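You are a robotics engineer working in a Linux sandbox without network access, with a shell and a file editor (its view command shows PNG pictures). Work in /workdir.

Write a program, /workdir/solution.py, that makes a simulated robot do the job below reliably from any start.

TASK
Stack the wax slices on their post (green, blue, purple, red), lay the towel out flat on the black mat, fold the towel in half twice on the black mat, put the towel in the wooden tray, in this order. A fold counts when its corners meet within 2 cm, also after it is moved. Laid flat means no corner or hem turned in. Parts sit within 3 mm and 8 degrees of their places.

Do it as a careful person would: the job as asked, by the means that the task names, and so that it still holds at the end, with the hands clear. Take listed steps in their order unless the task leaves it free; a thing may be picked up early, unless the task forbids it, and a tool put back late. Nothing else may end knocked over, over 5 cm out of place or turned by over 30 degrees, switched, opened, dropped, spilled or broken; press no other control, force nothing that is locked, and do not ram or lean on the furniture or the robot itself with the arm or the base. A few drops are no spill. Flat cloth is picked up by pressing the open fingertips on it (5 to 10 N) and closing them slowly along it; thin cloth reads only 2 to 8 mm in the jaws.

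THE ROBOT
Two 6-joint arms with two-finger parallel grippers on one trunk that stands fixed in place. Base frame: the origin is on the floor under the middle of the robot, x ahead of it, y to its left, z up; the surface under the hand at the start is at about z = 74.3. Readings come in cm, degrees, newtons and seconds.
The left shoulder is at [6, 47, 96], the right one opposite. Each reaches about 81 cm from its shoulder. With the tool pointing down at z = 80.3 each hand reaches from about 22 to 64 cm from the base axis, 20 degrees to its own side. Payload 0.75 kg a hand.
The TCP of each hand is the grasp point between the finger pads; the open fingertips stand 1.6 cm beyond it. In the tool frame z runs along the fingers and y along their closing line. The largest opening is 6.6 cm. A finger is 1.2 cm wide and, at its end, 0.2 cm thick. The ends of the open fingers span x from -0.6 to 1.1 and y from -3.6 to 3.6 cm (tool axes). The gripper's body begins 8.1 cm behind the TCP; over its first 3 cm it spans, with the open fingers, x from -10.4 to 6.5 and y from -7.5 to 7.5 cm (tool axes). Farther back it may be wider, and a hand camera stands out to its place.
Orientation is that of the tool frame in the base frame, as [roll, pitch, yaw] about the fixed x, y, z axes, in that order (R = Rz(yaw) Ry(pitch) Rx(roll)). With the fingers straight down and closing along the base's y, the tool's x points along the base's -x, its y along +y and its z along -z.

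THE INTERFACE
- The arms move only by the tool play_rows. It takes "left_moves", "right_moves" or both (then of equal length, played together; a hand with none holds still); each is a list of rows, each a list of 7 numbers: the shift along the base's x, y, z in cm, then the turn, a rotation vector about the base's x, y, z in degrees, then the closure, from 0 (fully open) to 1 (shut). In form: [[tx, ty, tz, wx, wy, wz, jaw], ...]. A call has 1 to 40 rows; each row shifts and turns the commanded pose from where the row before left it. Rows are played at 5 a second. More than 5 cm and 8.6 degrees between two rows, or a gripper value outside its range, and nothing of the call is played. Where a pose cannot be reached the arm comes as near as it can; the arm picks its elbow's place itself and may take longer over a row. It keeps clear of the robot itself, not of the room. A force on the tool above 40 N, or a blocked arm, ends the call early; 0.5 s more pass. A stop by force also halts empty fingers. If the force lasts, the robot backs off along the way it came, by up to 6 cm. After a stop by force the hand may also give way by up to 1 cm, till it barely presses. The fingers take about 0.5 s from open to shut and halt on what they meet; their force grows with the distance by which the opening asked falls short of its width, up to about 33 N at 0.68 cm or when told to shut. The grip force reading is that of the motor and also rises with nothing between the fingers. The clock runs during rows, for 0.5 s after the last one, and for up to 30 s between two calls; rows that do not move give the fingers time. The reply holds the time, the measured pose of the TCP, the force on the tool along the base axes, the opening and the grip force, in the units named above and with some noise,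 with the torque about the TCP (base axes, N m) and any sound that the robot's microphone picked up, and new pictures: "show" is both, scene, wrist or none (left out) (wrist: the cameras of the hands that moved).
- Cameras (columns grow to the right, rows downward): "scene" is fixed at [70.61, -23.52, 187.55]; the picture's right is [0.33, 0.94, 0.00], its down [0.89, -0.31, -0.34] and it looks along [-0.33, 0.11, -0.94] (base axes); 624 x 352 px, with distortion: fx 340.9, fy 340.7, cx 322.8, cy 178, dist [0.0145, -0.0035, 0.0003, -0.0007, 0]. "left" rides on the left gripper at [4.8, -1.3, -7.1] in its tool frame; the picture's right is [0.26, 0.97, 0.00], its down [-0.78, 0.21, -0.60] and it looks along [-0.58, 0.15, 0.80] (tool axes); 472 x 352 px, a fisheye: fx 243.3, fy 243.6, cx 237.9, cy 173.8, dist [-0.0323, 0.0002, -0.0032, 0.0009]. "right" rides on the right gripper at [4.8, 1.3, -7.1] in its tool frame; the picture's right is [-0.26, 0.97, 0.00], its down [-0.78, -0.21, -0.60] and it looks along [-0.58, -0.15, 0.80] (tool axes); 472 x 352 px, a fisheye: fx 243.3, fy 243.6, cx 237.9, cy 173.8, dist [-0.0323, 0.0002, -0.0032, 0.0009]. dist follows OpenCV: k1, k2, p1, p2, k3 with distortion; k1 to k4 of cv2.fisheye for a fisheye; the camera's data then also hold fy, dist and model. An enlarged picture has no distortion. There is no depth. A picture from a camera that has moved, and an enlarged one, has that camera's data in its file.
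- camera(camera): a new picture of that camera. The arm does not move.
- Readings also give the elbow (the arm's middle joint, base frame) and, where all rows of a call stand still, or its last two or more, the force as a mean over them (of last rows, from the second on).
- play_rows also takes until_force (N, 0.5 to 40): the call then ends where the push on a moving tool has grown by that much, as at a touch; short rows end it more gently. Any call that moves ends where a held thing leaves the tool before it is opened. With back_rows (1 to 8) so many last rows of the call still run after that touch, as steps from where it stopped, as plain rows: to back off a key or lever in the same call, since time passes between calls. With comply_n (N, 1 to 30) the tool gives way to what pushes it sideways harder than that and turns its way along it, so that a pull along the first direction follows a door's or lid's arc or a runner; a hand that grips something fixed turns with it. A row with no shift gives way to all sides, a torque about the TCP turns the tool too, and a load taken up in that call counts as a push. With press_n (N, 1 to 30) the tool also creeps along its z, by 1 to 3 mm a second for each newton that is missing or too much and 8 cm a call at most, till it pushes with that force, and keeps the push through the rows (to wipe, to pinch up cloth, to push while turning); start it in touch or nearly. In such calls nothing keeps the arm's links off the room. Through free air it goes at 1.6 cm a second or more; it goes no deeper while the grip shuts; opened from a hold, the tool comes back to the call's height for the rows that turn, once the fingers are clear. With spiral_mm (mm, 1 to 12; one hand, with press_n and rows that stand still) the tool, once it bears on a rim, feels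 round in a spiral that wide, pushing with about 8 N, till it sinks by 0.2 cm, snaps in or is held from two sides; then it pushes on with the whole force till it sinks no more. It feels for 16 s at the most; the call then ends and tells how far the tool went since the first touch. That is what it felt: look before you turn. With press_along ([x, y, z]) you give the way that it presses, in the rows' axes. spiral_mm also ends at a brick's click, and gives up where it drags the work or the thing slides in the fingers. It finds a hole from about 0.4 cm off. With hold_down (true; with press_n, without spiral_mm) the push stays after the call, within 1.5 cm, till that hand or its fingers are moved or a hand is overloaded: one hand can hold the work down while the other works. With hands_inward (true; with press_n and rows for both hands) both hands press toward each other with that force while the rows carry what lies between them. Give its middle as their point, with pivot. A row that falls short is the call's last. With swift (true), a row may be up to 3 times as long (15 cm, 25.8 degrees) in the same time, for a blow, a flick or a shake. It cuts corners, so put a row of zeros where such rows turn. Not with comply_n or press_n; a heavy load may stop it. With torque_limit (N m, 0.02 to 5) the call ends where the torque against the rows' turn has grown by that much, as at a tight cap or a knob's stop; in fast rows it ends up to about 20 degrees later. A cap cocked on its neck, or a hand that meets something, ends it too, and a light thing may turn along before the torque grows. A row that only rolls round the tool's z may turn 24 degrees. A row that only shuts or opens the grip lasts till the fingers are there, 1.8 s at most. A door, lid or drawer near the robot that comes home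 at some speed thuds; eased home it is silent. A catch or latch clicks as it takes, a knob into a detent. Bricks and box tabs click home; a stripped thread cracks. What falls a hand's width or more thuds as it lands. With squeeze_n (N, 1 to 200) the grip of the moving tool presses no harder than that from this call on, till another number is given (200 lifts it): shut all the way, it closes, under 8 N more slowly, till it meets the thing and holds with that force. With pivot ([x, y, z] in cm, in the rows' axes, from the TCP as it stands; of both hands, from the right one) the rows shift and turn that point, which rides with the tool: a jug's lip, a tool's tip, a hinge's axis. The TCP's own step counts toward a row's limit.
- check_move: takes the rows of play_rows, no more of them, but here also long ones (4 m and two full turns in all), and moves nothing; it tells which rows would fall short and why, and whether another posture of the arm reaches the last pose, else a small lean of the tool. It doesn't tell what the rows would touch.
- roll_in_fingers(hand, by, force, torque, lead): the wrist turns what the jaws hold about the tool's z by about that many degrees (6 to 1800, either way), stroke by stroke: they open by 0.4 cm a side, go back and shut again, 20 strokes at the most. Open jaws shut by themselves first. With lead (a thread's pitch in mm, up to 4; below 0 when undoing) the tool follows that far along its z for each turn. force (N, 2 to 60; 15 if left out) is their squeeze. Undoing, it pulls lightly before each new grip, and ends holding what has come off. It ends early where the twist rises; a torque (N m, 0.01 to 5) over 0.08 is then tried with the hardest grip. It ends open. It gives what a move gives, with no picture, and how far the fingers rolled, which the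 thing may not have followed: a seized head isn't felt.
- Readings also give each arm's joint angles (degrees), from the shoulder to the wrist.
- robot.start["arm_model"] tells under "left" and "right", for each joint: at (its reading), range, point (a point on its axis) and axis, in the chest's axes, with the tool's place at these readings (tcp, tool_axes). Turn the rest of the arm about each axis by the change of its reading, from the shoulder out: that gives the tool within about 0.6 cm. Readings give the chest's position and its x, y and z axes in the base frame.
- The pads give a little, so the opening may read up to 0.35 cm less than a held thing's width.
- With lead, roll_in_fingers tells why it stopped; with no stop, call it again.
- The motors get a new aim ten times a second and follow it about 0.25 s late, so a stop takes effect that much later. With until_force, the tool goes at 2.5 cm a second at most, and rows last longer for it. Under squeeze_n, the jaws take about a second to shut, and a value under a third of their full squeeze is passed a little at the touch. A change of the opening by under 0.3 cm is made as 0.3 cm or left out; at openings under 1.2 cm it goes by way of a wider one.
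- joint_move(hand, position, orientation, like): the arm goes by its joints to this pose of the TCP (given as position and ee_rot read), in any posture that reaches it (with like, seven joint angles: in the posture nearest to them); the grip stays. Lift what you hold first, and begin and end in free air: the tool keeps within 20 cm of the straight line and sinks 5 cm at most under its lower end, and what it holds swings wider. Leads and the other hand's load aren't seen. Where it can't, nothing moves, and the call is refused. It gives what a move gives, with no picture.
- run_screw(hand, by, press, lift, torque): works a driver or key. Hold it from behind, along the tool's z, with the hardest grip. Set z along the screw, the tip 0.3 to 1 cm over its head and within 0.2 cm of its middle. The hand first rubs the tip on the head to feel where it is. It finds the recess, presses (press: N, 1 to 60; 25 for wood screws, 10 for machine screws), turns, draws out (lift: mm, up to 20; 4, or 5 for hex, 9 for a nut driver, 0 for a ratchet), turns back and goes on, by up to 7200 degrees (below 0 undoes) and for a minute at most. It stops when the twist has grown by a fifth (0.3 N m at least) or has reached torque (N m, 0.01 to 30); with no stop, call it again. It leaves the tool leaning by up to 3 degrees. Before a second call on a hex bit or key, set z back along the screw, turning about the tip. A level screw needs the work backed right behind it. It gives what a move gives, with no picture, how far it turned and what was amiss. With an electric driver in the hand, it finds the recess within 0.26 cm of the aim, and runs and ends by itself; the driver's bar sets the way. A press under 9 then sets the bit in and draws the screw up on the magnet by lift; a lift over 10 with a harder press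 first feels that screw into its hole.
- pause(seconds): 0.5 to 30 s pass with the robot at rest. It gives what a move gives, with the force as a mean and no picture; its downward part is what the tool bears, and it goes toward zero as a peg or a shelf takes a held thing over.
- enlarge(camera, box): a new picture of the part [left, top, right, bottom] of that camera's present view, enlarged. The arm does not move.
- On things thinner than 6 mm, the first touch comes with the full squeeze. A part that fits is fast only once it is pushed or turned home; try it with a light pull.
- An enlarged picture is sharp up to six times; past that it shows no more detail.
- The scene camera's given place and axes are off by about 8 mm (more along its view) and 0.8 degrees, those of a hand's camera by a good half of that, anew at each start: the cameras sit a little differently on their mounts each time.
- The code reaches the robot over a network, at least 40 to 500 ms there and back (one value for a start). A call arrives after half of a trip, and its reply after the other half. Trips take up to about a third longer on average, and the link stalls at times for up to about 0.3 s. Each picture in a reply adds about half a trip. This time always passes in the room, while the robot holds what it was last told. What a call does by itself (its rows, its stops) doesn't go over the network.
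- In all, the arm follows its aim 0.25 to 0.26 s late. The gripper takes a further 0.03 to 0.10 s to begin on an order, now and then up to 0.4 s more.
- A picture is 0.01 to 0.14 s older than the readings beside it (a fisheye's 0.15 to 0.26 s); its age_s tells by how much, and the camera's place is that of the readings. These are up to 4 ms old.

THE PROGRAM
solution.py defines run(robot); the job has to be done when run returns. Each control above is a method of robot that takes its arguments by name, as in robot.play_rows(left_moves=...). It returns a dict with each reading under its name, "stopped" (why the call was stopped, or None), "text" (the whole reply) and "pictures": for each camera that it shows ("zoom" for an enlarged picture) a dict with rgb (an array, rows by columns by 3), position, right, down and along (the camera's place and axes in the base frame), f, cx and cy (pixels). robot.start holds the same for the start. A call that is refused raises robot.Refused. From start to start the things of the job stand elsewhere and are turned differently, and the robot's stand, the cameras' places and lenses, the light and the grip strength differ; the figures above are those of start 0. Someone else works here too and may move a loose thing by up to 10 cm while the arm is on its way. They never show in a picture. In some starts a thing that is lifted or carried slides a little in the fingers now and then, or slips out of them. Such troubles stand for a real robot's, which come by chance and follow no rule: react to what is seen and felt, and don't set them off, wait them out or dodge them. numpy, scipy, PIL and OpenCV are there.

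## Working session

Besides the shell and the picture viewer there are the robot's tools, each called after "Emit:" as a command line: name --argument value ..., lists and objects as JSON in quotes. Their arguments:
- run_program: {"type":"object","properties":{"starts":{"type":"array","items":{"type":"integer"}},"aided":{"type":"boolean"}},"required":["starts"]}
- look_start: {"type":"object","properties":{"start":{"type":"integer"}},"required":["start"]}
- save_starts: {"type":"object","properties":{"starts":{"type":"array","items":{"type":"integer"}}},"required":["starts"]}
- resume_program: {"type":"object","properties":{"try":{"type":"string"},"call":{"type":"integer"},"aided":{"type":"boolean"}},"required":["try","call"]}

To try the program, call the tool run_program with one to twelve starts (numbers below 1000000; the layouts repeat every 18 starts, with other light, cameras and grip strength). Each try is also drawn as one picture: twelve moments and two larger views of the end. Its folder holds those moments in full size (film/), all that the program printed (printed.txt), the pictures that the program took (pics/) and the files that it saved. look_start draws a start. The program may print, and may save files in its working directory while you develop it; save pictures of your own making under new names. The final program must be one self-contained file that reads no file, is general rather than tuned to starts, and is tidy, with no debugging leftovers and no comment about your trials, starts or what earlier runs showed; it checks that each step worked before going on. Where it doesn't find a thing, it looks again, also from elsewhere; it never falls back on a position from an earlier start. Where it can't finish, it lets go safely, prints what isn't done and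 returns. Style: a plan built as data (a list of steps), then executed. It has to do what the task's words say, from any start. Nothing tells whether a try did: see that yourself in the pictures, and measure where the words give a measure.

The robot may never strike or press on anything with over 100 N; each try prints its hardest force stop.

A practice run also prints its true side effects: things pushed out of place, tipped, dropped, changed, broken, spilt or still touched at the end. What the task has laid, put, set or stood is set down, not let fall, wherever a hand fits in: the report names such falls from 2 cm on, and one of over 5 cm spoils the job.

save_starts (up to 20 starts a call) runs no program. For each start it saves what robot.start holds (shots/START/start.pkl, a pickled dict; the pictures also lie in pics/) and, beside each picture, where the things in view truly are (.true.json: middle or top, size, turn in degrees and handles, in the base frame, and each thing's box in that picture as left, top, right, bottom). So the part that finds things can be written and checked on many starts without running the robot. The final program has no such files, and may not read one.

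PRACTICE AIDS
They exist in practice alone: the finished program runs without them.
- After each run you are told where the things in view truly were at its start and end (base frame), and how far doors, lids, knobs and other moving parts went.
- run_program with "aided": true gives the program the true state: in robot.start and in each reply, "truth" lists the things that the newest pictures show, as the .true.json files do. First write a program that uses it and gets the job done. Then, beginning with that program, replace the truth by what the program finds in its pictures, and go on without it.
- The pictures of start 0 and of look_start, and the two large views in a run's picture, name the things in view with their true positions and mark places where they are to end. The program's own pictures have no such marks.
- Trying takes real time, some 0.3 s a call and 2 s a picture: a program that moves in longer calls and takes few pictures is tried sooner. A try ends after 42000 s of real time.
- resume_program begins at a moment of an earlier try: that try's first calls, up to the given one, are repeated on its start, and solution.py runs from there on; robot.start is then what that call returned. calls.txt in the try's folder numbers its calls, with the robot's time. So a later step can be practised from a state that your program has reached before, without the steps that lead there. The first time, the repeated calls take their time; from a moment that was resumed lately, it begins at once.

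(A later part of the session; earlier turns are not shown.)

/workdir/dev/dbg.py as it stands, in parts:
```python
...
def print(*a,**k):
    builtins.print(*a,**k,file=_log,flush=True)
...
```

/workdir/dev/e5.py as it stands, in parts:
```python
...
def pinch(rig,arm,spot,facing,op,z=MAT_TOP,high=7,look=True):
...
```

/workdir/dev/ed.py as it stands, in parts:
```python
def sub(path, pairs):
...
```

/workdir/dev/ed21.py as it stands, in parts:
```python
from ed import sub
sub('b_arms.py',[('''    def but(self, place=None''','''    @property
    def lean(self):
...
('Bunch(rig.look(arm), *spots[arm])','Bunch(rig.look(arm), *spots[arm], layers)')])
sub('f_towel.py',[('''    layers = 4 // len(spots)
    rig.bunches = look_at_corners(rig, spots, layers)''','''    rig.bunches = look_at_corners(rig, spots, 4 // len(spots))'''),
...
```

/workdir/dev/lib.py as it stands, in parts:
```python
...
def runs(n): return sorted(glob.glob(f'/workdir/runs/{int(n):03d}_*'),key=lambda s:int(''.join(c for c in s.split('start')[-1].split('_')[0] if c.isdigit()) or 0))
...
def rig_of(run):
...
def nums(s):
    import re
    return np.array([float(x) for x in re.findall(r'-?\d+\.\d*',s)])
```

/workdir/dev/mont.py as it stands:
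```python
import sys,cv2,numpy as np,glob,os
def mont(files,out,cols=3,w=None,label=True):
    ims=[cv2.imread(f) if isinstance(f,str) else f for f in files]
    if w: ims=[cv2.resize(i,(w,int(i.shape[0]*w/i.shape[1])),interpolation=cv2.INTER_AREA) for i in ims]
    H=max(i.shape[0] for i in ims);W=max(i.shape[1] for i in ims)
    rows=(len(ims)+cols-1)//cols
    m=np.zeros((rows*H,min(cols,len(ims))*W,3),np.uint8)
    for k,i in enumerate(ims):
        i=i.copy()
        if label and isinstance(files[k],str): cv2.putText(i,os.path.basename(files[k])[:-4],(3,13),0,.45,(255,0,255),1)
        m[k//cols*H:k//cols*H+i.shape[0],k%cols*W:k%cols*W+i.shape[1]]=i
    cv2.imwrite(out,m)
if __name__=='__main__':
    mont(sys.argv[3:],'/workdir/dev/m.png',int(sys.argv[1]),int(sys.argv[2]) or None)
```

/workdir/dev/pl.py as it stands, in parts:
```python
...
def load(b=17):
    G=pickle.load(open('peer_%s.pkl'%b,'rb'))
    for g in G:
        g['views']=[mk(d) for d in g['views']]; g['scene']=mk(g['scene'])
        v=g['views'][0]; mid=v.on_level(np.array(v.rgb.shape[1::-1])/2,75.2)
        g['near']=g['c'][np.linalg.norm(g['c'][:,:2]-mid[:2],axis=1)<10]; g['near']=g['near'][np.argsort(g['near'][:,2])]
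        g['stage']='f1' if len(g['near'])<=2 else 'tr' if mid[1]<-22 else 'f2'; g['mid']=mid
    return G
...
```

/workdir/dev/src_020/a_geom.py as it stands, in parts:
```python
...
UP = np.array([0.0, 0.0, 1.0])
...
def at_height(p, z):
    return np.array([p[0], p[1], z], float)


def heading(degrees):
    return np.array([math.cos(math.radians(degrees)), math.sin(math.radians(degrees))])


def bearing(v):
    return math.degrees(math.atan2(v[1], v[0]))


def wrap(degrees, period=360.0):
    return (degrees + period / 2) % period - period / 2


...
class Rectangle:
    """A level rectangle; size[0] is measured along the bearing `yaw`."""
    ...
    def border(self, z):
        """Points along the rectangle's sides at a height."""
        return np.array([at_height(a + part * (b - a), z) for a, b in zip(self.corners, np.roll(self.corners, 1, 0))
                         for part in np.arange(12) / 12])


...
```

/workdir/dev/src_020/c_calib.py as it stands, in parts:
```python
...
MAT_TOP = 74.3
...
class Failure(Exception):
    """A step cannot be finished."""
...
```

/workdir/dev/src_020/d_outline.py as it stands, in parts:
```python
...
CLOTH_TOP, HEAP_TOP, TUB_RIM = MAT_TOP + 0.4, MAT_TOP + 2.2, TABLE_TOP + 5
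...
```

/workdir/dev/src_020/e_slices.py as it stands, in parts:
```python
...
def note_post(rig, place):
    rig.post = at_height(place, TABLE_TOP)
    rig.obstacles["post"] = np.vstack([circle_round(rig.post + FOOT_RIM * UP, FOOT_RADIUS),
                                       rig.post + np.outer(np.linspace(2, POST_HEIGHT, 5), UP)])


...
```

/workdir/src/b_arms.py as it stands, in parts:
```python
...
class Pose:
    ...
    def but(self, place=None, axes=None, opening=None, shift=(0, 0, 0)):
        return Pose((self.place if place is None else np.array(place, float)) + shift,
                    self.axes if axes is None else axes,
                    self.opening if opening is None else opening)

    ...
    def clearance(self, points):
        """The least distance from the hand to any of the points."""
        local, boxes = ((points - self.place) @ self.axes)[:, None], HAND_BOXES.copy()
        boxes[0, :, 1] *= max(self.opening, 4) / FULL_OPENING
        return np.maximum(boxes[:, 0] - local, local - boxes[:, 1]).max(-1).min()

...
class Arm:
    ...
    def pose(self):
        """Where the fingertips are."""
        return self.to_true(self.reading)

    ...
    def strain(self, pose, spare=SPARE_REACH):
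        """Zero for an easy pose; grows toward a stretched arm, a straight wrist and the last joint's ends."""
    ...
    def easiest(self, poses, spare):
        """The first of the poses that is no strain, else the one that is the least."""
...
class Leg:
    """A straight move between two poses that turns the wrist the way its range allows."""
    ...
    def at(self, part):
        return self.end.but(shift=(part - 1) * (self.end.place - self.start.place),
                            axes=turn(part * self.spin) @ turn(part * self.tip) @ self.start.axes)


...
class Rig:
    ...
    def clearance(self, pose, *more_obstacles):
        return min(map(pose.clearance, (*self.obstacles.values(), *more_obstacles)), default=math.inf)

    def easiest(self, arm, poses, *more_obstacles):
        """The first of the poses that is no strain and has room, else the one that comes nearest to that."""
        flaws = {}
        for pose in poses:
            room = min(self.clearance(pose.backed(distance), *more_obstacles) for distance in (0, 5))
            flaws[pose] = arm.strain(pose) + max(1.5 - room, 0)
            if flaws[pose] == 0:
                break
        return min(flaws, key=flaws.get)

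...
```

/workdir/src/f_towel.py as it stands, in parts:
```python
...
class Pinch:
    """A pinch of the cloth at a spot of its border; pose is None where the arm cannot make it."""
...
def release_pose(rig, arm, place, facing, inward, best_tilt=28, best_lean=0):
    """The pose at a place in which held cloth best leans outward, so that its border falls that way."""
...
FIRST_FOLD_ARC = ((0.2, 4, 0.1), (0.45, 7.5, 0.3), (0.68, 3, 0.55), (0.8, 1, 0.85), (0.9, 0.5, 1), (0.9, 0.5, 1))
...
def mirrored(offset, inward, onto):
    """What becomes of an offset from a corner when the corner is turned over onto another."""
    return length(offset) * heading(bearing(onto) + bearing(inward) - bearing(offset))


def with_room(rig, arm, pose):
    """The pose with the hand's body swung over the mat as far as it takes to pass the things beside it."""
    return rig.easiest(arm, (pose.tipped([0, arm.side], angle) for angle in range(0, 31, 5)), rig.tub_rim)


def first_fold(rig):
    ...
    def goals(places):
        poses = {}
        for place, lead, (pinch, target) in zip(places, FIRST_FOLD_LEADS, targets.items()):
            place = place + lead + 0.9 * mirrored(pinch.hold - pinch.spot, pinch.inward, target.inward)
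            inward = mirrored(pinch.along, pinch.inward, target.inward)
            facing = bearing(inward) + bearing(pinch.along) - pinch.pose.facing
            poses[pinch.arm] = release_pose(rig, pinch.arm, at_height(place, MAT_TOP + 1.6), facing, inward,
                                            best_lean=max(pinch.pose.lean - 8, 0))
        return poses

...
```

```bash
cd /workdir; cat src/e_slices.py
```

```text
# ---------------------------------------------------------------- seeing the slices and their post

SLICE_RADIUS, SLICE_HEIGHT = 1.45, 1.2
FOOT_RADIUS, FOOT_RIM, POST_HEIGHT = 3.8, 1.3, 9.5
WAX_SQUEEZE = 18
SEAT_TOLERANCE = 1.1        # a slice that is stuck sits a whole step too high

# hue and its spread in degrees, radius of the bore, and height over the table of the step that it rests on
Slice = namedtuple("Slice", "colour hue spread bore seat")
SLICES = (Slice("green", 137, 30, 1.10, 1.5), Slice("blue", 222, 24, 0.98, 3.3),
          Slice("purple", 277, 26, 0.86, 5.1), Slice("red", 0, 14, 0.74, 6.9))


def colour_of(view, wax):
    """The saturation, where a picture has a slice's hue, and its brightness."""
    rgb = cv2.GaussianBlur(np.float32(view.rgb), (0, 0), 0.8)
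    grey = rgb[(np.ptp(rgb, axis=-1) < 0.2 * rgb.max(-1)) & (rgb.max(-1) < 250)].sum(0) + 1
    hue, saturation, value = cv2.split(cv2.cvtColor(rgb * (grey.mean() / grey), cv2.COLOR_RGB2HSV))
    return np.maximum(saturation - 6 / (value + 1), 0) * (np.abs(wrap(hue - wax.hue)) < wax.spread), value


def find_slice(view, wax, area, level=TABLE_TOP):
    """The middle of the underside of a slice that lies at a level within a rectangle, or None."""
    best, place = 1.6, None
    borders, _ = cv2.findContours(np.uint8(colour_of(view, wax)[0] > 0.16), cv2.RETR_EXTERNAL, cv2.CHAIN_APPROX_NONE)
    for border in (border for border in borders if len(border) > 12):
        rim = np.float32(view.on_level(border[:, 0], level + 0.7 * SLICE_HEIGHT)[:, :2])
        centre, radius = cv2.minEnclosingCircle(rim)
        roundness = cv2.contourArea(cv2.convexHull(rim)) / max(radius, SLICE_RADIUS) ** 2
        if radius < 1.7 * SLICE_RADIUS and roundness > best and area.outside(centre) < 0:
            best, place = roundness, at_height(centre, level)
    return place


def find_post(view, area):
    """Where a dark disc of the size of the post's foot stands on the bright table within a rectangle, or None."""
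    cell = 0.2
    top = TopView(view, area.corners.min(0) - 5, area.corners.max(0) + 5, TABLE_TOP + FOOT_RIM, cell)
    shade = np.log(np.float32(top.rgb.max(-1)) + 10)
    x, y = np.meshgrid(*[np.arange(-25, 26) * cell] * 2)
    away, sector = np.hypot(x, y) - FOOT_RADIUS, np.degrees(np.arctan2(y, x)) % 360 // 30
    contrasts = []
    for i in range(12):
        outer, inner = ((sector == i) & (np.abs(away - offset) < 0.3) for offset in (0.5, -0.4))
        contrasts.append(np.clip(cv2.filter2D(shade, -1, np.float32(outer / outer.sum() - inner / inner.sum())), 0, 0.3))
    score = np.mean(contrasts, 0) * top.seen * (area.outside(top.xy) < 0)
    return at_height(top.xy.reshape(-1, 2)[score.argmax()], TABLE_TOP) if score.max() > 0.15 else None


def fit_circles(view, image, rough, edges, reach, step):
    """The middle of level circles at which an image changes by `step` or more, given roughly, or None.

    Each edge is a radius with the sign of the change outward.
    """
    spokes = np.array([at_height(heading(angle), 0) for _ in edges for angle in range(0, 360, 4)])
    radii, signs = np.repeat(edges, len(spokes) // len(edges), 0).T

    def rise(middles, offsets, width):
        outer, inner = (sample(image, view.project(middles + spokes * (radii + offsets + side)[..., None]))
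                        for side in (width, -width))
        return signs * (outer - inner) * (np.minimum(outer, inner) > 0)

    grid = rough + np.array([[[x, y, 0]] for x, y in itertools.product(np.linspace(-reach, reach, 21), repeat=2)])
    middle = grid[np.clip(rise(grid, 0, 0.12 * reach), 0, 4 * step).sum(1).argmax(), 0]
    for band in (0.25 * reach, 0.15 * reach, 0.08):
        offsets = np.arange(-band, band, 0.005)[:, None]
        rises = rise(middle, offsets, 0.04)
        good = rises.max(0) > step
        pixels = view.project(middle + spokes * (radii[:, None] + offsets[rises.argmax(0)]))[good]

        def misfit(x):
            return np.r_[np.linalg.norm(view.on_level(pixels, x[2]) - x, axis=1) - radii[good], 0.03 * (x - rough)]

        middle = least_squares(misfit, middle, loss="cauchy", f_scale=band / 5).x
    return middle if np.sum(np.abs(misfit(middle)) < 0.04) > 0.3 * len(spokes) else None


def fit_slice(view, wax, rough):
    """The middle of a slice's underside, given roughly, from the edges of its upper face, or None."""
    saturation, value = colour_of(view, wax)
    face = fit_circles(view, 1 + np.sqrt(saturation * value), rough + SLICE_HEIGHT * UP,
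                       [(SLICE_RADIUS - 0.01, -1), (wax.bore, 1)], 1.1, 0.8)
    return None if face is None else face - SLICE_HEIGHT * UP


def fit_post(view, rough):
    """The middle of the post's underside, given roughly, from the rim of its foot, or None."""
    shade = np.log(cv2.GaussianBlur(brightness(view.rgb), (0, 0), 0.8) + 10)
    rim = fit_circles(view, shade, rough + FOOT_RIM * UP, [(FOOT_RADIUS, 1)], 2.0, 0.12)
    return None if rim is None else rim - FOOT_RIM * UP


def height_on_post(view, wax, post):
    """How high on the post a slice's colour begins, on the side that faces the camera, or None."""
    heights = np.arange(0.3, POST_HEIGHT + SLICE_HEIGHT, 0.1)
    wall = post + SLICE_RADIUS * unit(at_height(view.position - post, 0)) + np.outer(heights, UP)
    coloured = ndimage.binary_opening(sample(colour_of(view, wax)[0], view.project([wall]))[0] > 0.25, np.ones(8))
    return heights[coloured][0] if coloured.any() else None


# ---------------------------------------------------------------- stacking the slices

def side_of_mat(rig):
    """The left half of the mat and the table beside it."""
    return Rectangle(rig.mat.middle + [-7, 32], (38, 64), 0)


def side_views(rig):
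    """Pictures of the table beside the mat: from above, then from the hand at several places."""
    area, arm = side_of_mat(rig), rig.left
    park(rig)
    yield rig.look(at=area.border(TABLE_TOP))
    for spot in ((-6, 6), (-6, 20), (-6, -12), (8, 14), (8, -8)):
        pose = arm.viewing(at_height(area.point(spot), TABLE_TOP), 32).but(opening=arm.aim.opening)
        rig.go(arm, pose, pose, pose)
        yield rig.look(arm)


def note_post(rig, place):
    rig.post = at_height(place, TABLE_TOP)
    rig.obstacles["post"] = np.vstack([circle_round(rig.post + FOOT_RIM * UP, FOOT_RADIUS),
                                       rig.post + np.outer(np.linspace(2, POST_HEIGHT, 5), UP)])


def look_for_post(rig):
    for view in side_views(rig):
        place = find_post(view, side_of_mat(rig))
        if place is not None:
            return note_post(rig, place)
    raise Failure("the post is not to be seen")


def look_for_slice(rig, wax):
    """Where a slice is, and the rims of those that come after it."""
    area = side_of_mat(rig)
    for view in side_views(rig):
        places = {other: find_slice(view, other, area) for other in SLICES[SLICES.index(wax):]}
        place = places.pop(wax)
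        if place is not None:
            return place, [circle_round(other + UP, SLICE_RADIUS) for other in places.values() if other is not None]
    raise Failure(f"the {wax.colour} slice is not to be seen")


def take_slice(rig, wax, place, neighbours):
    """Grips a slice, following it with the hand's camera on the way down; tells whether the hand holds it."""
    arm = rig.left
    pose = rig.easiest(arm, (Pose(place + TOUCH * UP, tool_axes(arm.outward(place) + swing), 5.2)
                             for swing in sorted(range(-135, 136, 15), key=abs)), rig.tub_rim, *neighbours)
    hover(rig, {arm: pose}, max(TABLE_TOP + POST_HEIGHT - place[2], 4))
    seen = find_slice(rig.look(arm), wax, Rectangle(place, (5, 5), 0), place[2])
    for height in (2.4, 1.0, 0):
        if seen is None:
            break
        place = at_height(seen, place[2])
        rig.go(arm, *[pose.but(place=place + (TOUCH + height) * UP)] * 2, step=2.5)
        arm.take_up_lag()
        seen = fit_slice(rig.look(arm, at=box_round(place + UP / 2, 3.2)), wax, place)
        print("PRE", wax.colour, height, seen, arm.pose.place)
    if seen is None:
        return False
    rig.go(arm, *[arm.aim.but(opening=0)] * 2, squeeze_n=WAX_SQUEEZE)
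    return holds_slice(arm)


def holds_slice(arm):
    return arm.command.opening == 0 and arm.reading.opening > 0.8 * SLICE_HEIGHT


def upright_at(arm, place, opening=0.0):
    return Pose(place, tool_axes(arm.outward(place)), opening)


def line_up(rig, wax):
    """Steers the held slice over the post's tip by sight.

    Returns where the fingertips would be with the slice's underside at the post's, or None.
    """
    arm = rig.left
    over = upright_at(arm, rig.post + (POST_HEIGHT + 4) * UP)
    rig.go(arm, arm.aim.but(place=at_height(arm.aim.place, over.place[2])), over, over, over, step=3)
    for _ in range(6):
        held = arm.pose.place - TOUCH * UP
        view = rig.look(arm, at=box_round(held + UP / 2, 2.0) + box_round(rig.post + UP, FOOT_RADIUS + 0.8))
        under, post = fit_slice(view, wax, held), fit_post(view, rig.post)
        print("SEE", wax.colour, under, post, None if under is None or post is None else under - post)
        if under is None or post is None or not holds_slice(arm):
            break
        note_post(rig, post)
        base = arm.pose.place + post - under
        if length((under - post)[:2]) < 0.25 and under[2] - post[2] < POST_HEIGHT + 2.2:
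            return base
        arm.take_up_lag()
        rig.go(arm, *[upright_at(arm, base + (POST_HEIGHT + 1.1) * UP)] * 2, step=1.5)
    return None


def slide_down(rig, wax, base):
    """Lowers the held slice along the post, and rocks it off the shoulders that catch it."""
    arm = rig.left

    def height():
        return arm.pose.place[2] - base[2]

    for _ in range(10):
        if height() < wax.seat + 0.7 or not holds_slice(arm):
            break
        goal = max(height() - 2.2, wax.seat - 0.2)
        arm.take_up_lag()
        rig.go(arm, *[upright_at(arm, base + goal * UP)] * 2, step=0.5, until_force=9)
        print("DOWN", wax.colour, round(goal, 1), arm.pose.place - base)
        if height() > goal + 1.0:
            arm.take_up_lag()
            rocking = [arm.aim.but(shift=at_height(0.45 * heading(angle), 0)) for angle in (0, 180, 0, 90, 270, 90)]
            rig.go(arm, *rocking, arm.aim, step=0.3, press_n=3)


def release_slice(rig):
    arm = rig.left
    arm.take_up_lag()
    free = arm.aim.but(opening=4.6, shift=0.3 * UP)
    rig.go(arm, arm.aim.but(shift=0.2 * UP), free, free, free,
           free.but(place=at_height(free.place, TABLE_TOP + POST_HEIGHT + 3.5)), step=3)


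def put_slice_aside(rig):
    """Sets a slice that is still held down on the mat."""
    arm = rig.left
    if holds_slice(arm):
        spot = arm.reaching(at_height(rig.mat.middle + [-15, 16], MAT_TOP + TOUCH), 0)
        high = TABLE_TOP + POST_HEIGHT + 4
        hover_poses = [pose.but(place=at_height(pose.place, high)) for pose in (arm.aim, spot)]
        rig.go(arm, *hover_poses, spot.but(shift=2 * UP), spot, spot, step=2.5)
        release_slice(rig)


def seat_of(rig, wax):
    """How high a slice sits on the post, or None if it is not there."""
    arm = rig.left
    for swing, lean in ((0, 12), (40, 6), (-40, 18)):
        facing = arm.outward(rig.post) + swing
        place = at_height(rig.post[:2] - lean / 5 * heading(facing), TABLE_TOP + POST_HEIGHT + 3.5)
        rig.go(arm, *[Pose(place, tool_axes(facing, lean), FULL_OPENING)] * 3)
        view = rig.look(arm, at=box_round(rig.post, FOOT_RADIUS + 0.6, POST_HEIGHT))
        post = fit_post(view, rig.post)
        if post is not None:
            note_post(rig, post)
            print("SEAT", wax.colour, post, height_on_post(view, wax, post))
            return height_on_post(view, wax, post)
        look_for_post(rig)
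    raise Failure("the post is not to be made out")


def stack(rig, wax):
    """Takes a slice to its step from the table, or from where it is stuck on the post."""
    arm, height = rig.left, seat_of(rig, wax)
    if height is None:
        if not take_slice(rig, wax, *look_for_slice(rig, wax)):
            return False
        base = line_up(rig, wax)
        if base is None and holds_slice(arm):
            look_for_post(rig)
            base = line_up(rig, wax)
        if base is None:
            return False
    elif height > wax.seat + SEAT_TOLERANCE:
        base = rig.post + TOUCH * UP
        grip = upright_at(arm, base + height * UP, 5.2)
        hover(rig, {arm: grip}, POST_HEIGHT + 1 - height)
        rig.go(arm, grip, grip, *[grip.but(opening=0)] * 2, step=1.5, squeeze_n=WAX_SQUEEZE)
    else:
        return True
    slide_down(rig, wax, base)
    release_slice(rig)
    return True


def is_stacked(rig, wax):
    height = seat_of(rig, wax)
    return height is not None and height <= wax.seat + SEAT_TOLERANCE
```

```bash
cd /workdir/dev; cat > t_ff.py <<'E'
from lib import *
import re,types
for r in runs('020'):
    rig=rig_of(r); L=open(r+'/log.txt').read()
    note_post(rig,nums(re.findall('RINGS.*',L)[-1])[-3:])
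    with open(r+'/rec.pkl','rb') as f:
        while True:
            q=pickle.load(f)
            if q['kind']=='view': break
    tub=[o for k,o in q['truth'].items() if 'tub' in k][0]
    rig.tub_rim=Rectangle(np.array(tub.get('centre') or tub.get('top'))[:2],(21,21),tub.get('yaw',0) or 0).border(TUB_RIM)
    for m in re.findall('LAID.*',L)[:2]:
        A,B,C,D=np.reshape(nums(m)[:12],(4,3))[:,:2]; mid=(A+B+C+D)/4; out=r[-2:]
        for arm,a,b,ia,ib in ((rig.left,B,A,-135,-45),(rig.right,C,D,135,45)):
            p=Pinch(rig,arm,a,heading(ia),-arm.side*45)
            inward=mirrored(p.along,p.inward,heading(ib)); facing=bearing(inward)+bearing(p.along)-p.pose.facing
            place=at_height(b+[0,.85]+2.6*heading(ib),MAT_TOP+1.6)
            out+=f' || pick lean {p.pose.lean:3.0f}'
            for bl in (0,max(p.pose.lean-8,0)):
                g=release_pose(rig,arm,place,facing,inward,best_lean=bl)
                leg=Leg(arm,p.pose.but(opening=0,shift=4.5*UP),g)
                arc=[leg.at(t).but(place=leg.at(pa).place+h*UP) for pa,h,t in FIRST_FOLD_ARC]
                out+=f' | sw {wrap(g.facing-facing):3.0f} l {g.lean:3.0f} t {abs(math.degrees(math.asin(g.axes[2,1]))):2.0f} c {rig.clearance(g,rig.tub_rim):.1f} arc {min(rig.clearance(x,rig.tub_rim) for x in arc):.1f} s {max(arm.strain(x) for x in arc):.1f}'
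        print(out)
E
python3 -W ignore t_ff.py
```

```text
54 || pick lean  20 | sw   0 l  -8 t 21 c 5.9 arc 5.8 s 0.0 | sw   0 l  16 t 21 c 2.8 arc 4.4 s 0.0 || pick lean   0 | sw   0 l   0 t 14 c 7.5 arc 6.3 s 0.0 | sw   0 l   0 t 14 c 7.5 arc 6.3 s 0.0
54 || pick lean  18 | sw   0 l  -8 t 21 c 5.9 arc 5.7 s 0.0 | sw   0 l  16 t 21 c 2.9 arc 4.4 s 0.0 || pick lean   0 | sw   0 l   0 t 14 c 7.5 arc 6.3 s 0.0 | sw   0 l   0 t 14 c 7.5 arc 6.3 s 0.0
55 || pick lean  26 | sw   0 l  -0 t 21 c 4.8 arc 3.4 s 0.0 | sw  -0 l  16 t 21 c 2.1 arc 1.0 s 0.0 || pick lean  36 | sw   0 l  -0 t 21 c 2.9 arc 3.8 s 0.0 | sw   0 l  24 t 21 c 2.1 arc 2.6 s 0.0
55 || pick lean  26 | sw   0 l  -0 t 21 c 4.7 arc 3.4 s 0.0 | sw  -0 l  16 t 21 c 2.0 arc 0.2 s 0.0 || pick lean  18 | sw   0 l   8 t 21 c 2.9 arc 3.8 s 0.0 | sw   0 l   8 t 21 c 2.9 arc 3.8 s 0.0
57 || pick lean  20 | sw   0 l  -8 t 28 c 4.7 arc 3.6 s 0.0 | sw   0 l   8 t 21 c 3.0 arc 1.1 s 0.0 || pick lean   0 | sw   0 l   8 t 14 c 4.4 arc 4.9 s 0.0 | sw   0 l   8 t 14 c 4.4 arc 4.9 s 0.0
58 || pick lean  24 | sw   0 l   0 t 21 c 10.5 arc 5.7 s 0.0 | sw   0 l  16 t 21 c 8.4 arc 5.7 s 0.0 || pick lean  26 | sw   0 l   0 t 21 c 3.9 arc 4.7 s 0.0 | sw   0 l  16 t 21 c 2.3 arc 3.2 s 0.0
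58 || pick lean  20 | sw   0 l   0 t 21 c 10.8 arc 5.4 s 0.0 | sw   0 l   8 t 21 c 9.9 arc 5.4 s 0.0 || pick lean  28 | sw   0 l  -8 t 21 c 4.8 arc 5.3 s 0.0 | sw   0 l  16 t 21 c 2.4 arc 3.2 s 0.0
61 || pick lean  28 | sw  14 l  -2 t 27 c 2.7 arc 1.4 s 0.0 | sw -13 l  11 t 21 c 1.8 arc 3.4 s 0.0 || pick lean   0 | sw   0 l   8 t 14 c 9.4 arc 5.8 s 0.0 | sw   0 l   8 t 14 c 9.4 arc 5.8 s 0.0
61 || pick lean  20 | sw   0 l  -8 t 28 c 1.9 arc 0.5 s 0.0 | sw  13 l   5 t 21 c 2.1 arc 0.7 s 0.0 || pick lean   0 | sw   0 l   8 t 14 c 9.2 arc 6.9 s 0.0 | sw   0 l   8 t 14 c 9.2 arc 6.9 s 0.0
63 || pick lean  24 | sw   0 l  -8 t 28 c 2.2 arc 1.2 s 0.0 | sw   0 l   0 t 21 c 1.7 arc 0.3 s 0.0 || pick lean   0 | sw   0 l   8 t 14 c 5.6 arc 5.4 s 0.0 | sw   0 l   8 t 14 c 5.6 arc 5.4 s 0.0
63 || pick lean  20 | sw   0 l  -8 t 28 c 2.9 arc 1.8 s 0.0 | sw   0 l   0 t 21 c 2.5 arc 0.6 s 0.0 || pick lean   0 | sw   0 l   8 t 14 c 5.1 arc 5.0 s 0.0 | sw   0 l   8 t 14 c 5.1 arc 5.0 s 0.0
65 || pick lean  42 | sw   0 l   0 t 28 c 2.2 arc 0.5 s 0.0 | sw   0 l  32 t 14 c 1.7 arc 2.5 s 0.0 || pick lean  22 | sw -13 l   5 t 21 c 3.4 arc 4.2 s 0.0 | sw -13 l   5 t 21 c 3.4 arc 4.2 s 0.0
65 || pick lean  30 | sw   0 l   0 t 21 c 1.7 arc 1.0 s 0.0 | sw   0 l  24 t 14 c 2.1 arc 1.8 s 0.0 || pick lean  28 | sw   0 l   0 t 21 c 4.0 arc 4.7 s 0.0 | sw   0 l  16 t 21 c 2.8 arc 2.7 s 0.0
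66 || pick lean  10 | sw   0 l  -8 t 21 c 6.4 arc 4.6 s 0.0 | sw   0 l  -8 t 21 c 6.4 arc 4.6 s 0.0 || pick lean   4 | sw   0 l   8 t 21 c 5.0 arc 4.1 s 0.0 | sw   0 l   8 t 21 c 5.0 arc 4.1 s 0.0
66 || pick lean  10 | sw   0 l  -8 t 21 c 6.2 arc 4.4 s 0.0 | sw   0 l  -8 t 21 c 6.2 arc 4.4 s 0.0 || pick lean   8 | sw   0 l  -8 t 28 c 7.8 arc 5.4 s 0.0 | sw   0 l  -8 t 28 c 7.8 arc 5.4 s 0.0
68 || pick lean  16 | sw   0 l  -8 t 21 c 2.9 arc 2.2 s 0.0 | sw -13 l  11 t 21 c 1.8 arc 3.4 s 0.0 || pick lean   6 | sw -13 l  -3 t 21 c 3.4 arc 3.1 s 0.0 | sw -13 l  -3 t 21 c 3.4 arc 3.1 s 0.0
68 || pick lean  14 | sw   0 l  -8 t 21 c 2.7 arc 1.5 s 0.0 | sw   0 l  -8 t 21 c 2.7 arc 1.5 s 0.0 || pick lean   6 | sw -13 l  -3 t 21 c 3.7 arc 3.5 s 0.0 | sw -13 l  -3 t 21 c 3.7 arc 3.5 s 0.0
69 || pick lean  10 | sw   0 l  -8 t 21 c 6.8 arc 6.1 s 0.0 | sw   0 l  -8 t 21 c 6.8 arc 6.1 s 0.0 || pick lean   6 | sw   0 l  -8 t 21 c 8.7 arc 6.8 s 0.0 | sw   0 l  -8 t 21 c 8.7 arc 6.8 s 0.0
70 || pick lean  22 | sw   0 l  -8 t 28 c 3.9 arc 2.2 s 0.0 | sw   0 l   8 t 21 c 2.4 arc 0.2 s 0.0 || pick lean   0 | sw   0 l   8 t 14 c 4.1 arc 4.6 s 0.0 | sw   0 l   8 t 14 c 4.1 arc 4.6 s 0.0
70 || pick lean  20 | sw   0 l  -8 t 28 c 3.8 arc 2.0 s 0.0 | sw   0 l   8 t 21 c 2.2 arc 0.1 s 0.0 || pick lean   0 | sw   0 l   8 t 14 c 4.5 arc 4.8 s 0.0 | sw   0 l   8 t 14 c 4.5 arc 4.8 s 0.0
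71 || pick lean  22 | sw   0 l  -8 t 28 c 3.0 arc 2.0 s 0.0 | sw   0 l   0 t 21 c 2.7 arc 0.9 s 0.0 || pick lean   0 | sw   0 l   0 t 14 c 5.2 arc 6.1 s 0.0 | sw   0 l   0 t 14 c 5.2 arc 6.1 s 0.0
71 || pick lean  18 | sw   0 l  -8 t 28 c 5.1 arc 3.2 s 0.0 | sw   0 l  16 t 21 c 1.7 arc -0.1 s 0.0 || pick lean   0 | sw   0 l  -8 t 14 c 7.0 arc 6.4 s 0.0 | sw   0 l  -8 t 14 c 7.0 arc 6.4 s 0.0
```

```bash
cd /workdir/dev; cat > ed22.py <<'E'
from ed import sub
sub('b_arms.py',[('def easiest(self, arm, poses, *more_obstacles):','def easiest(self, arm, poses, *more_obstacles, margin=1.5):'),('max(1.5 - room, 0)','max(margin - room, 0)')])
sub('f_towel.py',[('for angle in range(0, 31, 5)), rig.tub_rim)','for angle in range(0, 31, 5)), rig.tub_rim, margin=2)'),
('best_lean=max(pinch.pose.lean - 8, 0))\n','best_lean=max(pinch.pose.lean - LESS[0], 0))\n            print("LEANS", pinch.arm.name, np.array([pinch.pose.lean, poses[pinch.arm].lean, wrap(poses[pinch.arm].facing - facing), abs(math.degrees(math.asin(poses[pinch.arm].axes[2, 1])))]))\n')])
E
python3 ed22.py; cat > e17.py <<'E'
# cloth cycles only (lay, fold, fold), the lean kept more or less; use after e12.py
INSPECT=False
LESS=[8]
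def flip(step):
    def do(rig): LESS[0]=8-LESS[0]; return step.do(rig)
    return step._replace(do=do)
PLAN=PLAN[:2]+[PLAN[-4],flip(PLAN[-3]),PLAN[-2]]*8
_attempt=attempt
def attempt(rig,*a):
    return time.time()-_t0<(6000 if a[0] is PLAN[2].do else 7200) and _attempt(rig,*a)
_holds_cloth=holds_cloth
def holds_cloth(arm):
    if time.time()-_t0>7200: raise Failure('time')
    return _holds_cloth(arm)
E
./build.sh dev/e12.py dev/e17.py; sed -n 1,200p mock.py | tail -20; (timeout 200 python3 -W ignore mock.py 1 | tail -5); grep -v '^  #' /tmp/mock/log.txt | head -60
```

```text
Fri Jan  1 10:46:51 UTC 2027
                if (A.spare_reach(p)<0 or abs(S.wrap(p.facing-A.outward(p.place)))>168) and (s.state,a) not in s.told: s.told.add((s.state,a)); print('REACH',s.n,s.state,a,p.place,round(p.facing),round(A.spare_reach(p),1))
        s.r['time_s']=round(s.r['time_s']+.8+.2*len(k.get('left_moves') or k['right_moves']),1)
        return dict(s.r)
    def camera(s,camera,box=None):
        p=dict(s.start['pictures'][camera])
        if camera!='scene':
            A=s.arms[camera]; v=A.camera_at(S.View(p),A.reading); p.update(position=v.position,right=v.axes[:,0],down=v.axes[:,1],along=v.axes[:,2])
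        if box:
            h,w=p['rgb'].shape[:2]; z=min(w/(box[2]-box[0]),h/(box[3]-box[1])); p.update(f=p['f']*z,fy=p['f']*z,cx=w/2+z*(p['cx']-(box[0]+box[2])/2),cy=h/2+z*(p['cy']-(box[1]+box[3])/2))
        v=S.View(p); im=np.full_like(p['rgb'],150); t=[o for o in s.T if 'tray' in o['name']][0]
        for P,c,z in ((s.mat.corners,(50,50,50),74.3),(S.Rectangle(t['top'],(25,21),t['yaw']+90).corners,(180,140,88),76.4),(s.towel(),(200,160,55),74.7)):
            P=np.array(P,float); P=[a+t*(b-a) for a,b in zip(P,np.roll(P,-1,0)) for t in np.arange(30)/30]
            cv2.fillPoly(im,[np.int32(v.project([S.at_height(q,z) for q in P])*16)],c,cv2.LINE_AA,4)
        c=np.array([S.at_height(q,74.6) for q in s.towel()]); c=c[[0,0,3,3]] if s.state>3 else c
        p['rgb']=im; return dict(pictures={'zoom' if box else camera:p},truth=[dict(name="towel",own_corners=c.round(1).tolist())])
    enlarge=camera
for n in map(int,sys.argv[1:]):
    r=Robot(n)
    def cal(rig): rig.mat=r.mat; rig.follow({a:[S.rest_pose(a)] for a in rig.arms}); return True
    S.calibrate=cal; S.run(r); print(n,'done',r.state,r.r['time_s'])
1 done 142 7652.8
STEP find the black mat
DID find the black mat True
CHECK find the black mat True
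STEP find the tray, the post and the towel
TRAY [ 47.54 -40.59] [25.2 21.2] -10.5
DID find the tray, the post and the towel True
CHECK find the tray, the post and the towel True
STEP lay the towel out flat
CORRECT right [ 41.43 -14.22] [ 41.39 -14.21]
HOLD 0 right [1.51 2.47] [0.52 0.85] 0.4
PULL 31.194999788880757 32.670629150260275
TAUT 32.670629150260275
FLAT? [32.11 25.4 ] -54 417 [(59.2, -21.9, False), (59.3, 17.6, False), (38.4, 2.7, True)]
CORRECT left [38.4   2.74] [38.34  2.78]
CORRECT right [ 59.2  -21.85] [ 59.38 -22.07]
HOLD 0 left [ 2.87 -0.4 ] [ 0.99 -0.14] 0.4
HOLD 0 right [-0.64  2.83] [-0.  1.] 0.4
PULL 27.141031662224126 32.592555991307904
TAUT 32.592555991307904
FLAT? [35.4  28.05] -90 983 [(33.5, -19.9, True), (61.2, -19.9, True), (61.4, 15.3, True), (33.4, 15.3, True)]
DID lay the towel out flat True
FLAT? [35.4  28.05] -90 983 [(33.5, -19.9, True), (61.2, -19.9, True), (61.4, 15.3, True), (33.4, 15.3, True)]
CHECK lay the towel out flat True
ABCD 3 2 1 0
LAID [[33.5, 15.6, 74.6], [61.5, 15.6, 74.6], [61.5, -20.0, 74.6], [33.5, -20.0, 74.6]] None
STEP fold the towel once
CORRECT left [61.42 15.28] [61.35 15.52]
CORRECT right [ 61.2  -19.94] [ 61.36 -20.02]
HOLD 0 left [-2.11 -1.99] [-0.73 -0.69] 0.4
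HOLD 0 right [-2.02  2.08] [-0.7   0.72] 0.4
LEANS left [ 22. -24.   0.  35.]
LEANS right [16. 16.  0. 21.]
TARGET [33.37 15.31] [33.53 15.47]
TARGET [ 33.49 -19.94] [ 33.49 -20.02]
LEANS left [ 22.   -34.97  12.36  13.69]
LEANS right [16. 16.  0. 21.]
DID fold the towel once True
FOLDED? (36.0, 14.0) [35.32 14.18] -90 493 4
BUNCH left [33.41 15.56] [ 0.71 -0.7 ] [[33.4, 15.51]]
BUNCH right [ 33.33 -19.98] [0.7  0.71] [[33.41, -20.0]]
GAP left 0.0 [[33.53, 15.47]]
GAP right 0.0 [[33.49, -20.02]]
CHECK fold the towel once True
OFFSETS fold_the_towel_once B-A [  6.6 -17.7   3.5] C-D [  5.7 -15.8   1.3] D-A [-15.7  -5.8   3.6] max 25.3
STEP fold the towel again
CORRECT right [ 40.41 -20.12] [ 40.41 -20.04]
HOLD 0 right [-0.   2.8] [-0.  1.] 0.4
DRAG 12
BUNCH left [33.25  7.44] [ 0.71 -0.7 ] [[33.38, 7.51]]
TARGET [40.38  7.56] [40.38  7.48]
SLANT [33.38  7.51] [ 33.41 -20.  ] [-0.  1.] [2.77]
DID fold the towel again True
FOLDED? (18.0, 14.0) [18.   14.23] -90 251 4
BUNCH left [33.35  6.85] [ 0.71 -0.71] [[33.39, 6.75]]
GAP left 0.0 [[33.38, 7.51]]
CHECK fold the towel again False
OFFSETS fold_the_towel_again B-A [  6.6 -17.7   3.5] C-D [  5.7 -15.8   1.3] D-A [-15.7  -5.8   3.6] max 25.3
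FOLDED? (36.0, 14.0) [18.   14.23] -90 251 4
CHECK fold the towel once False
OFFSETS fold_the_towel_once B-A [0. 0. 0.] C-D [0. 0. 0.] D-A [  0. -18.   0.] max 18.0
```

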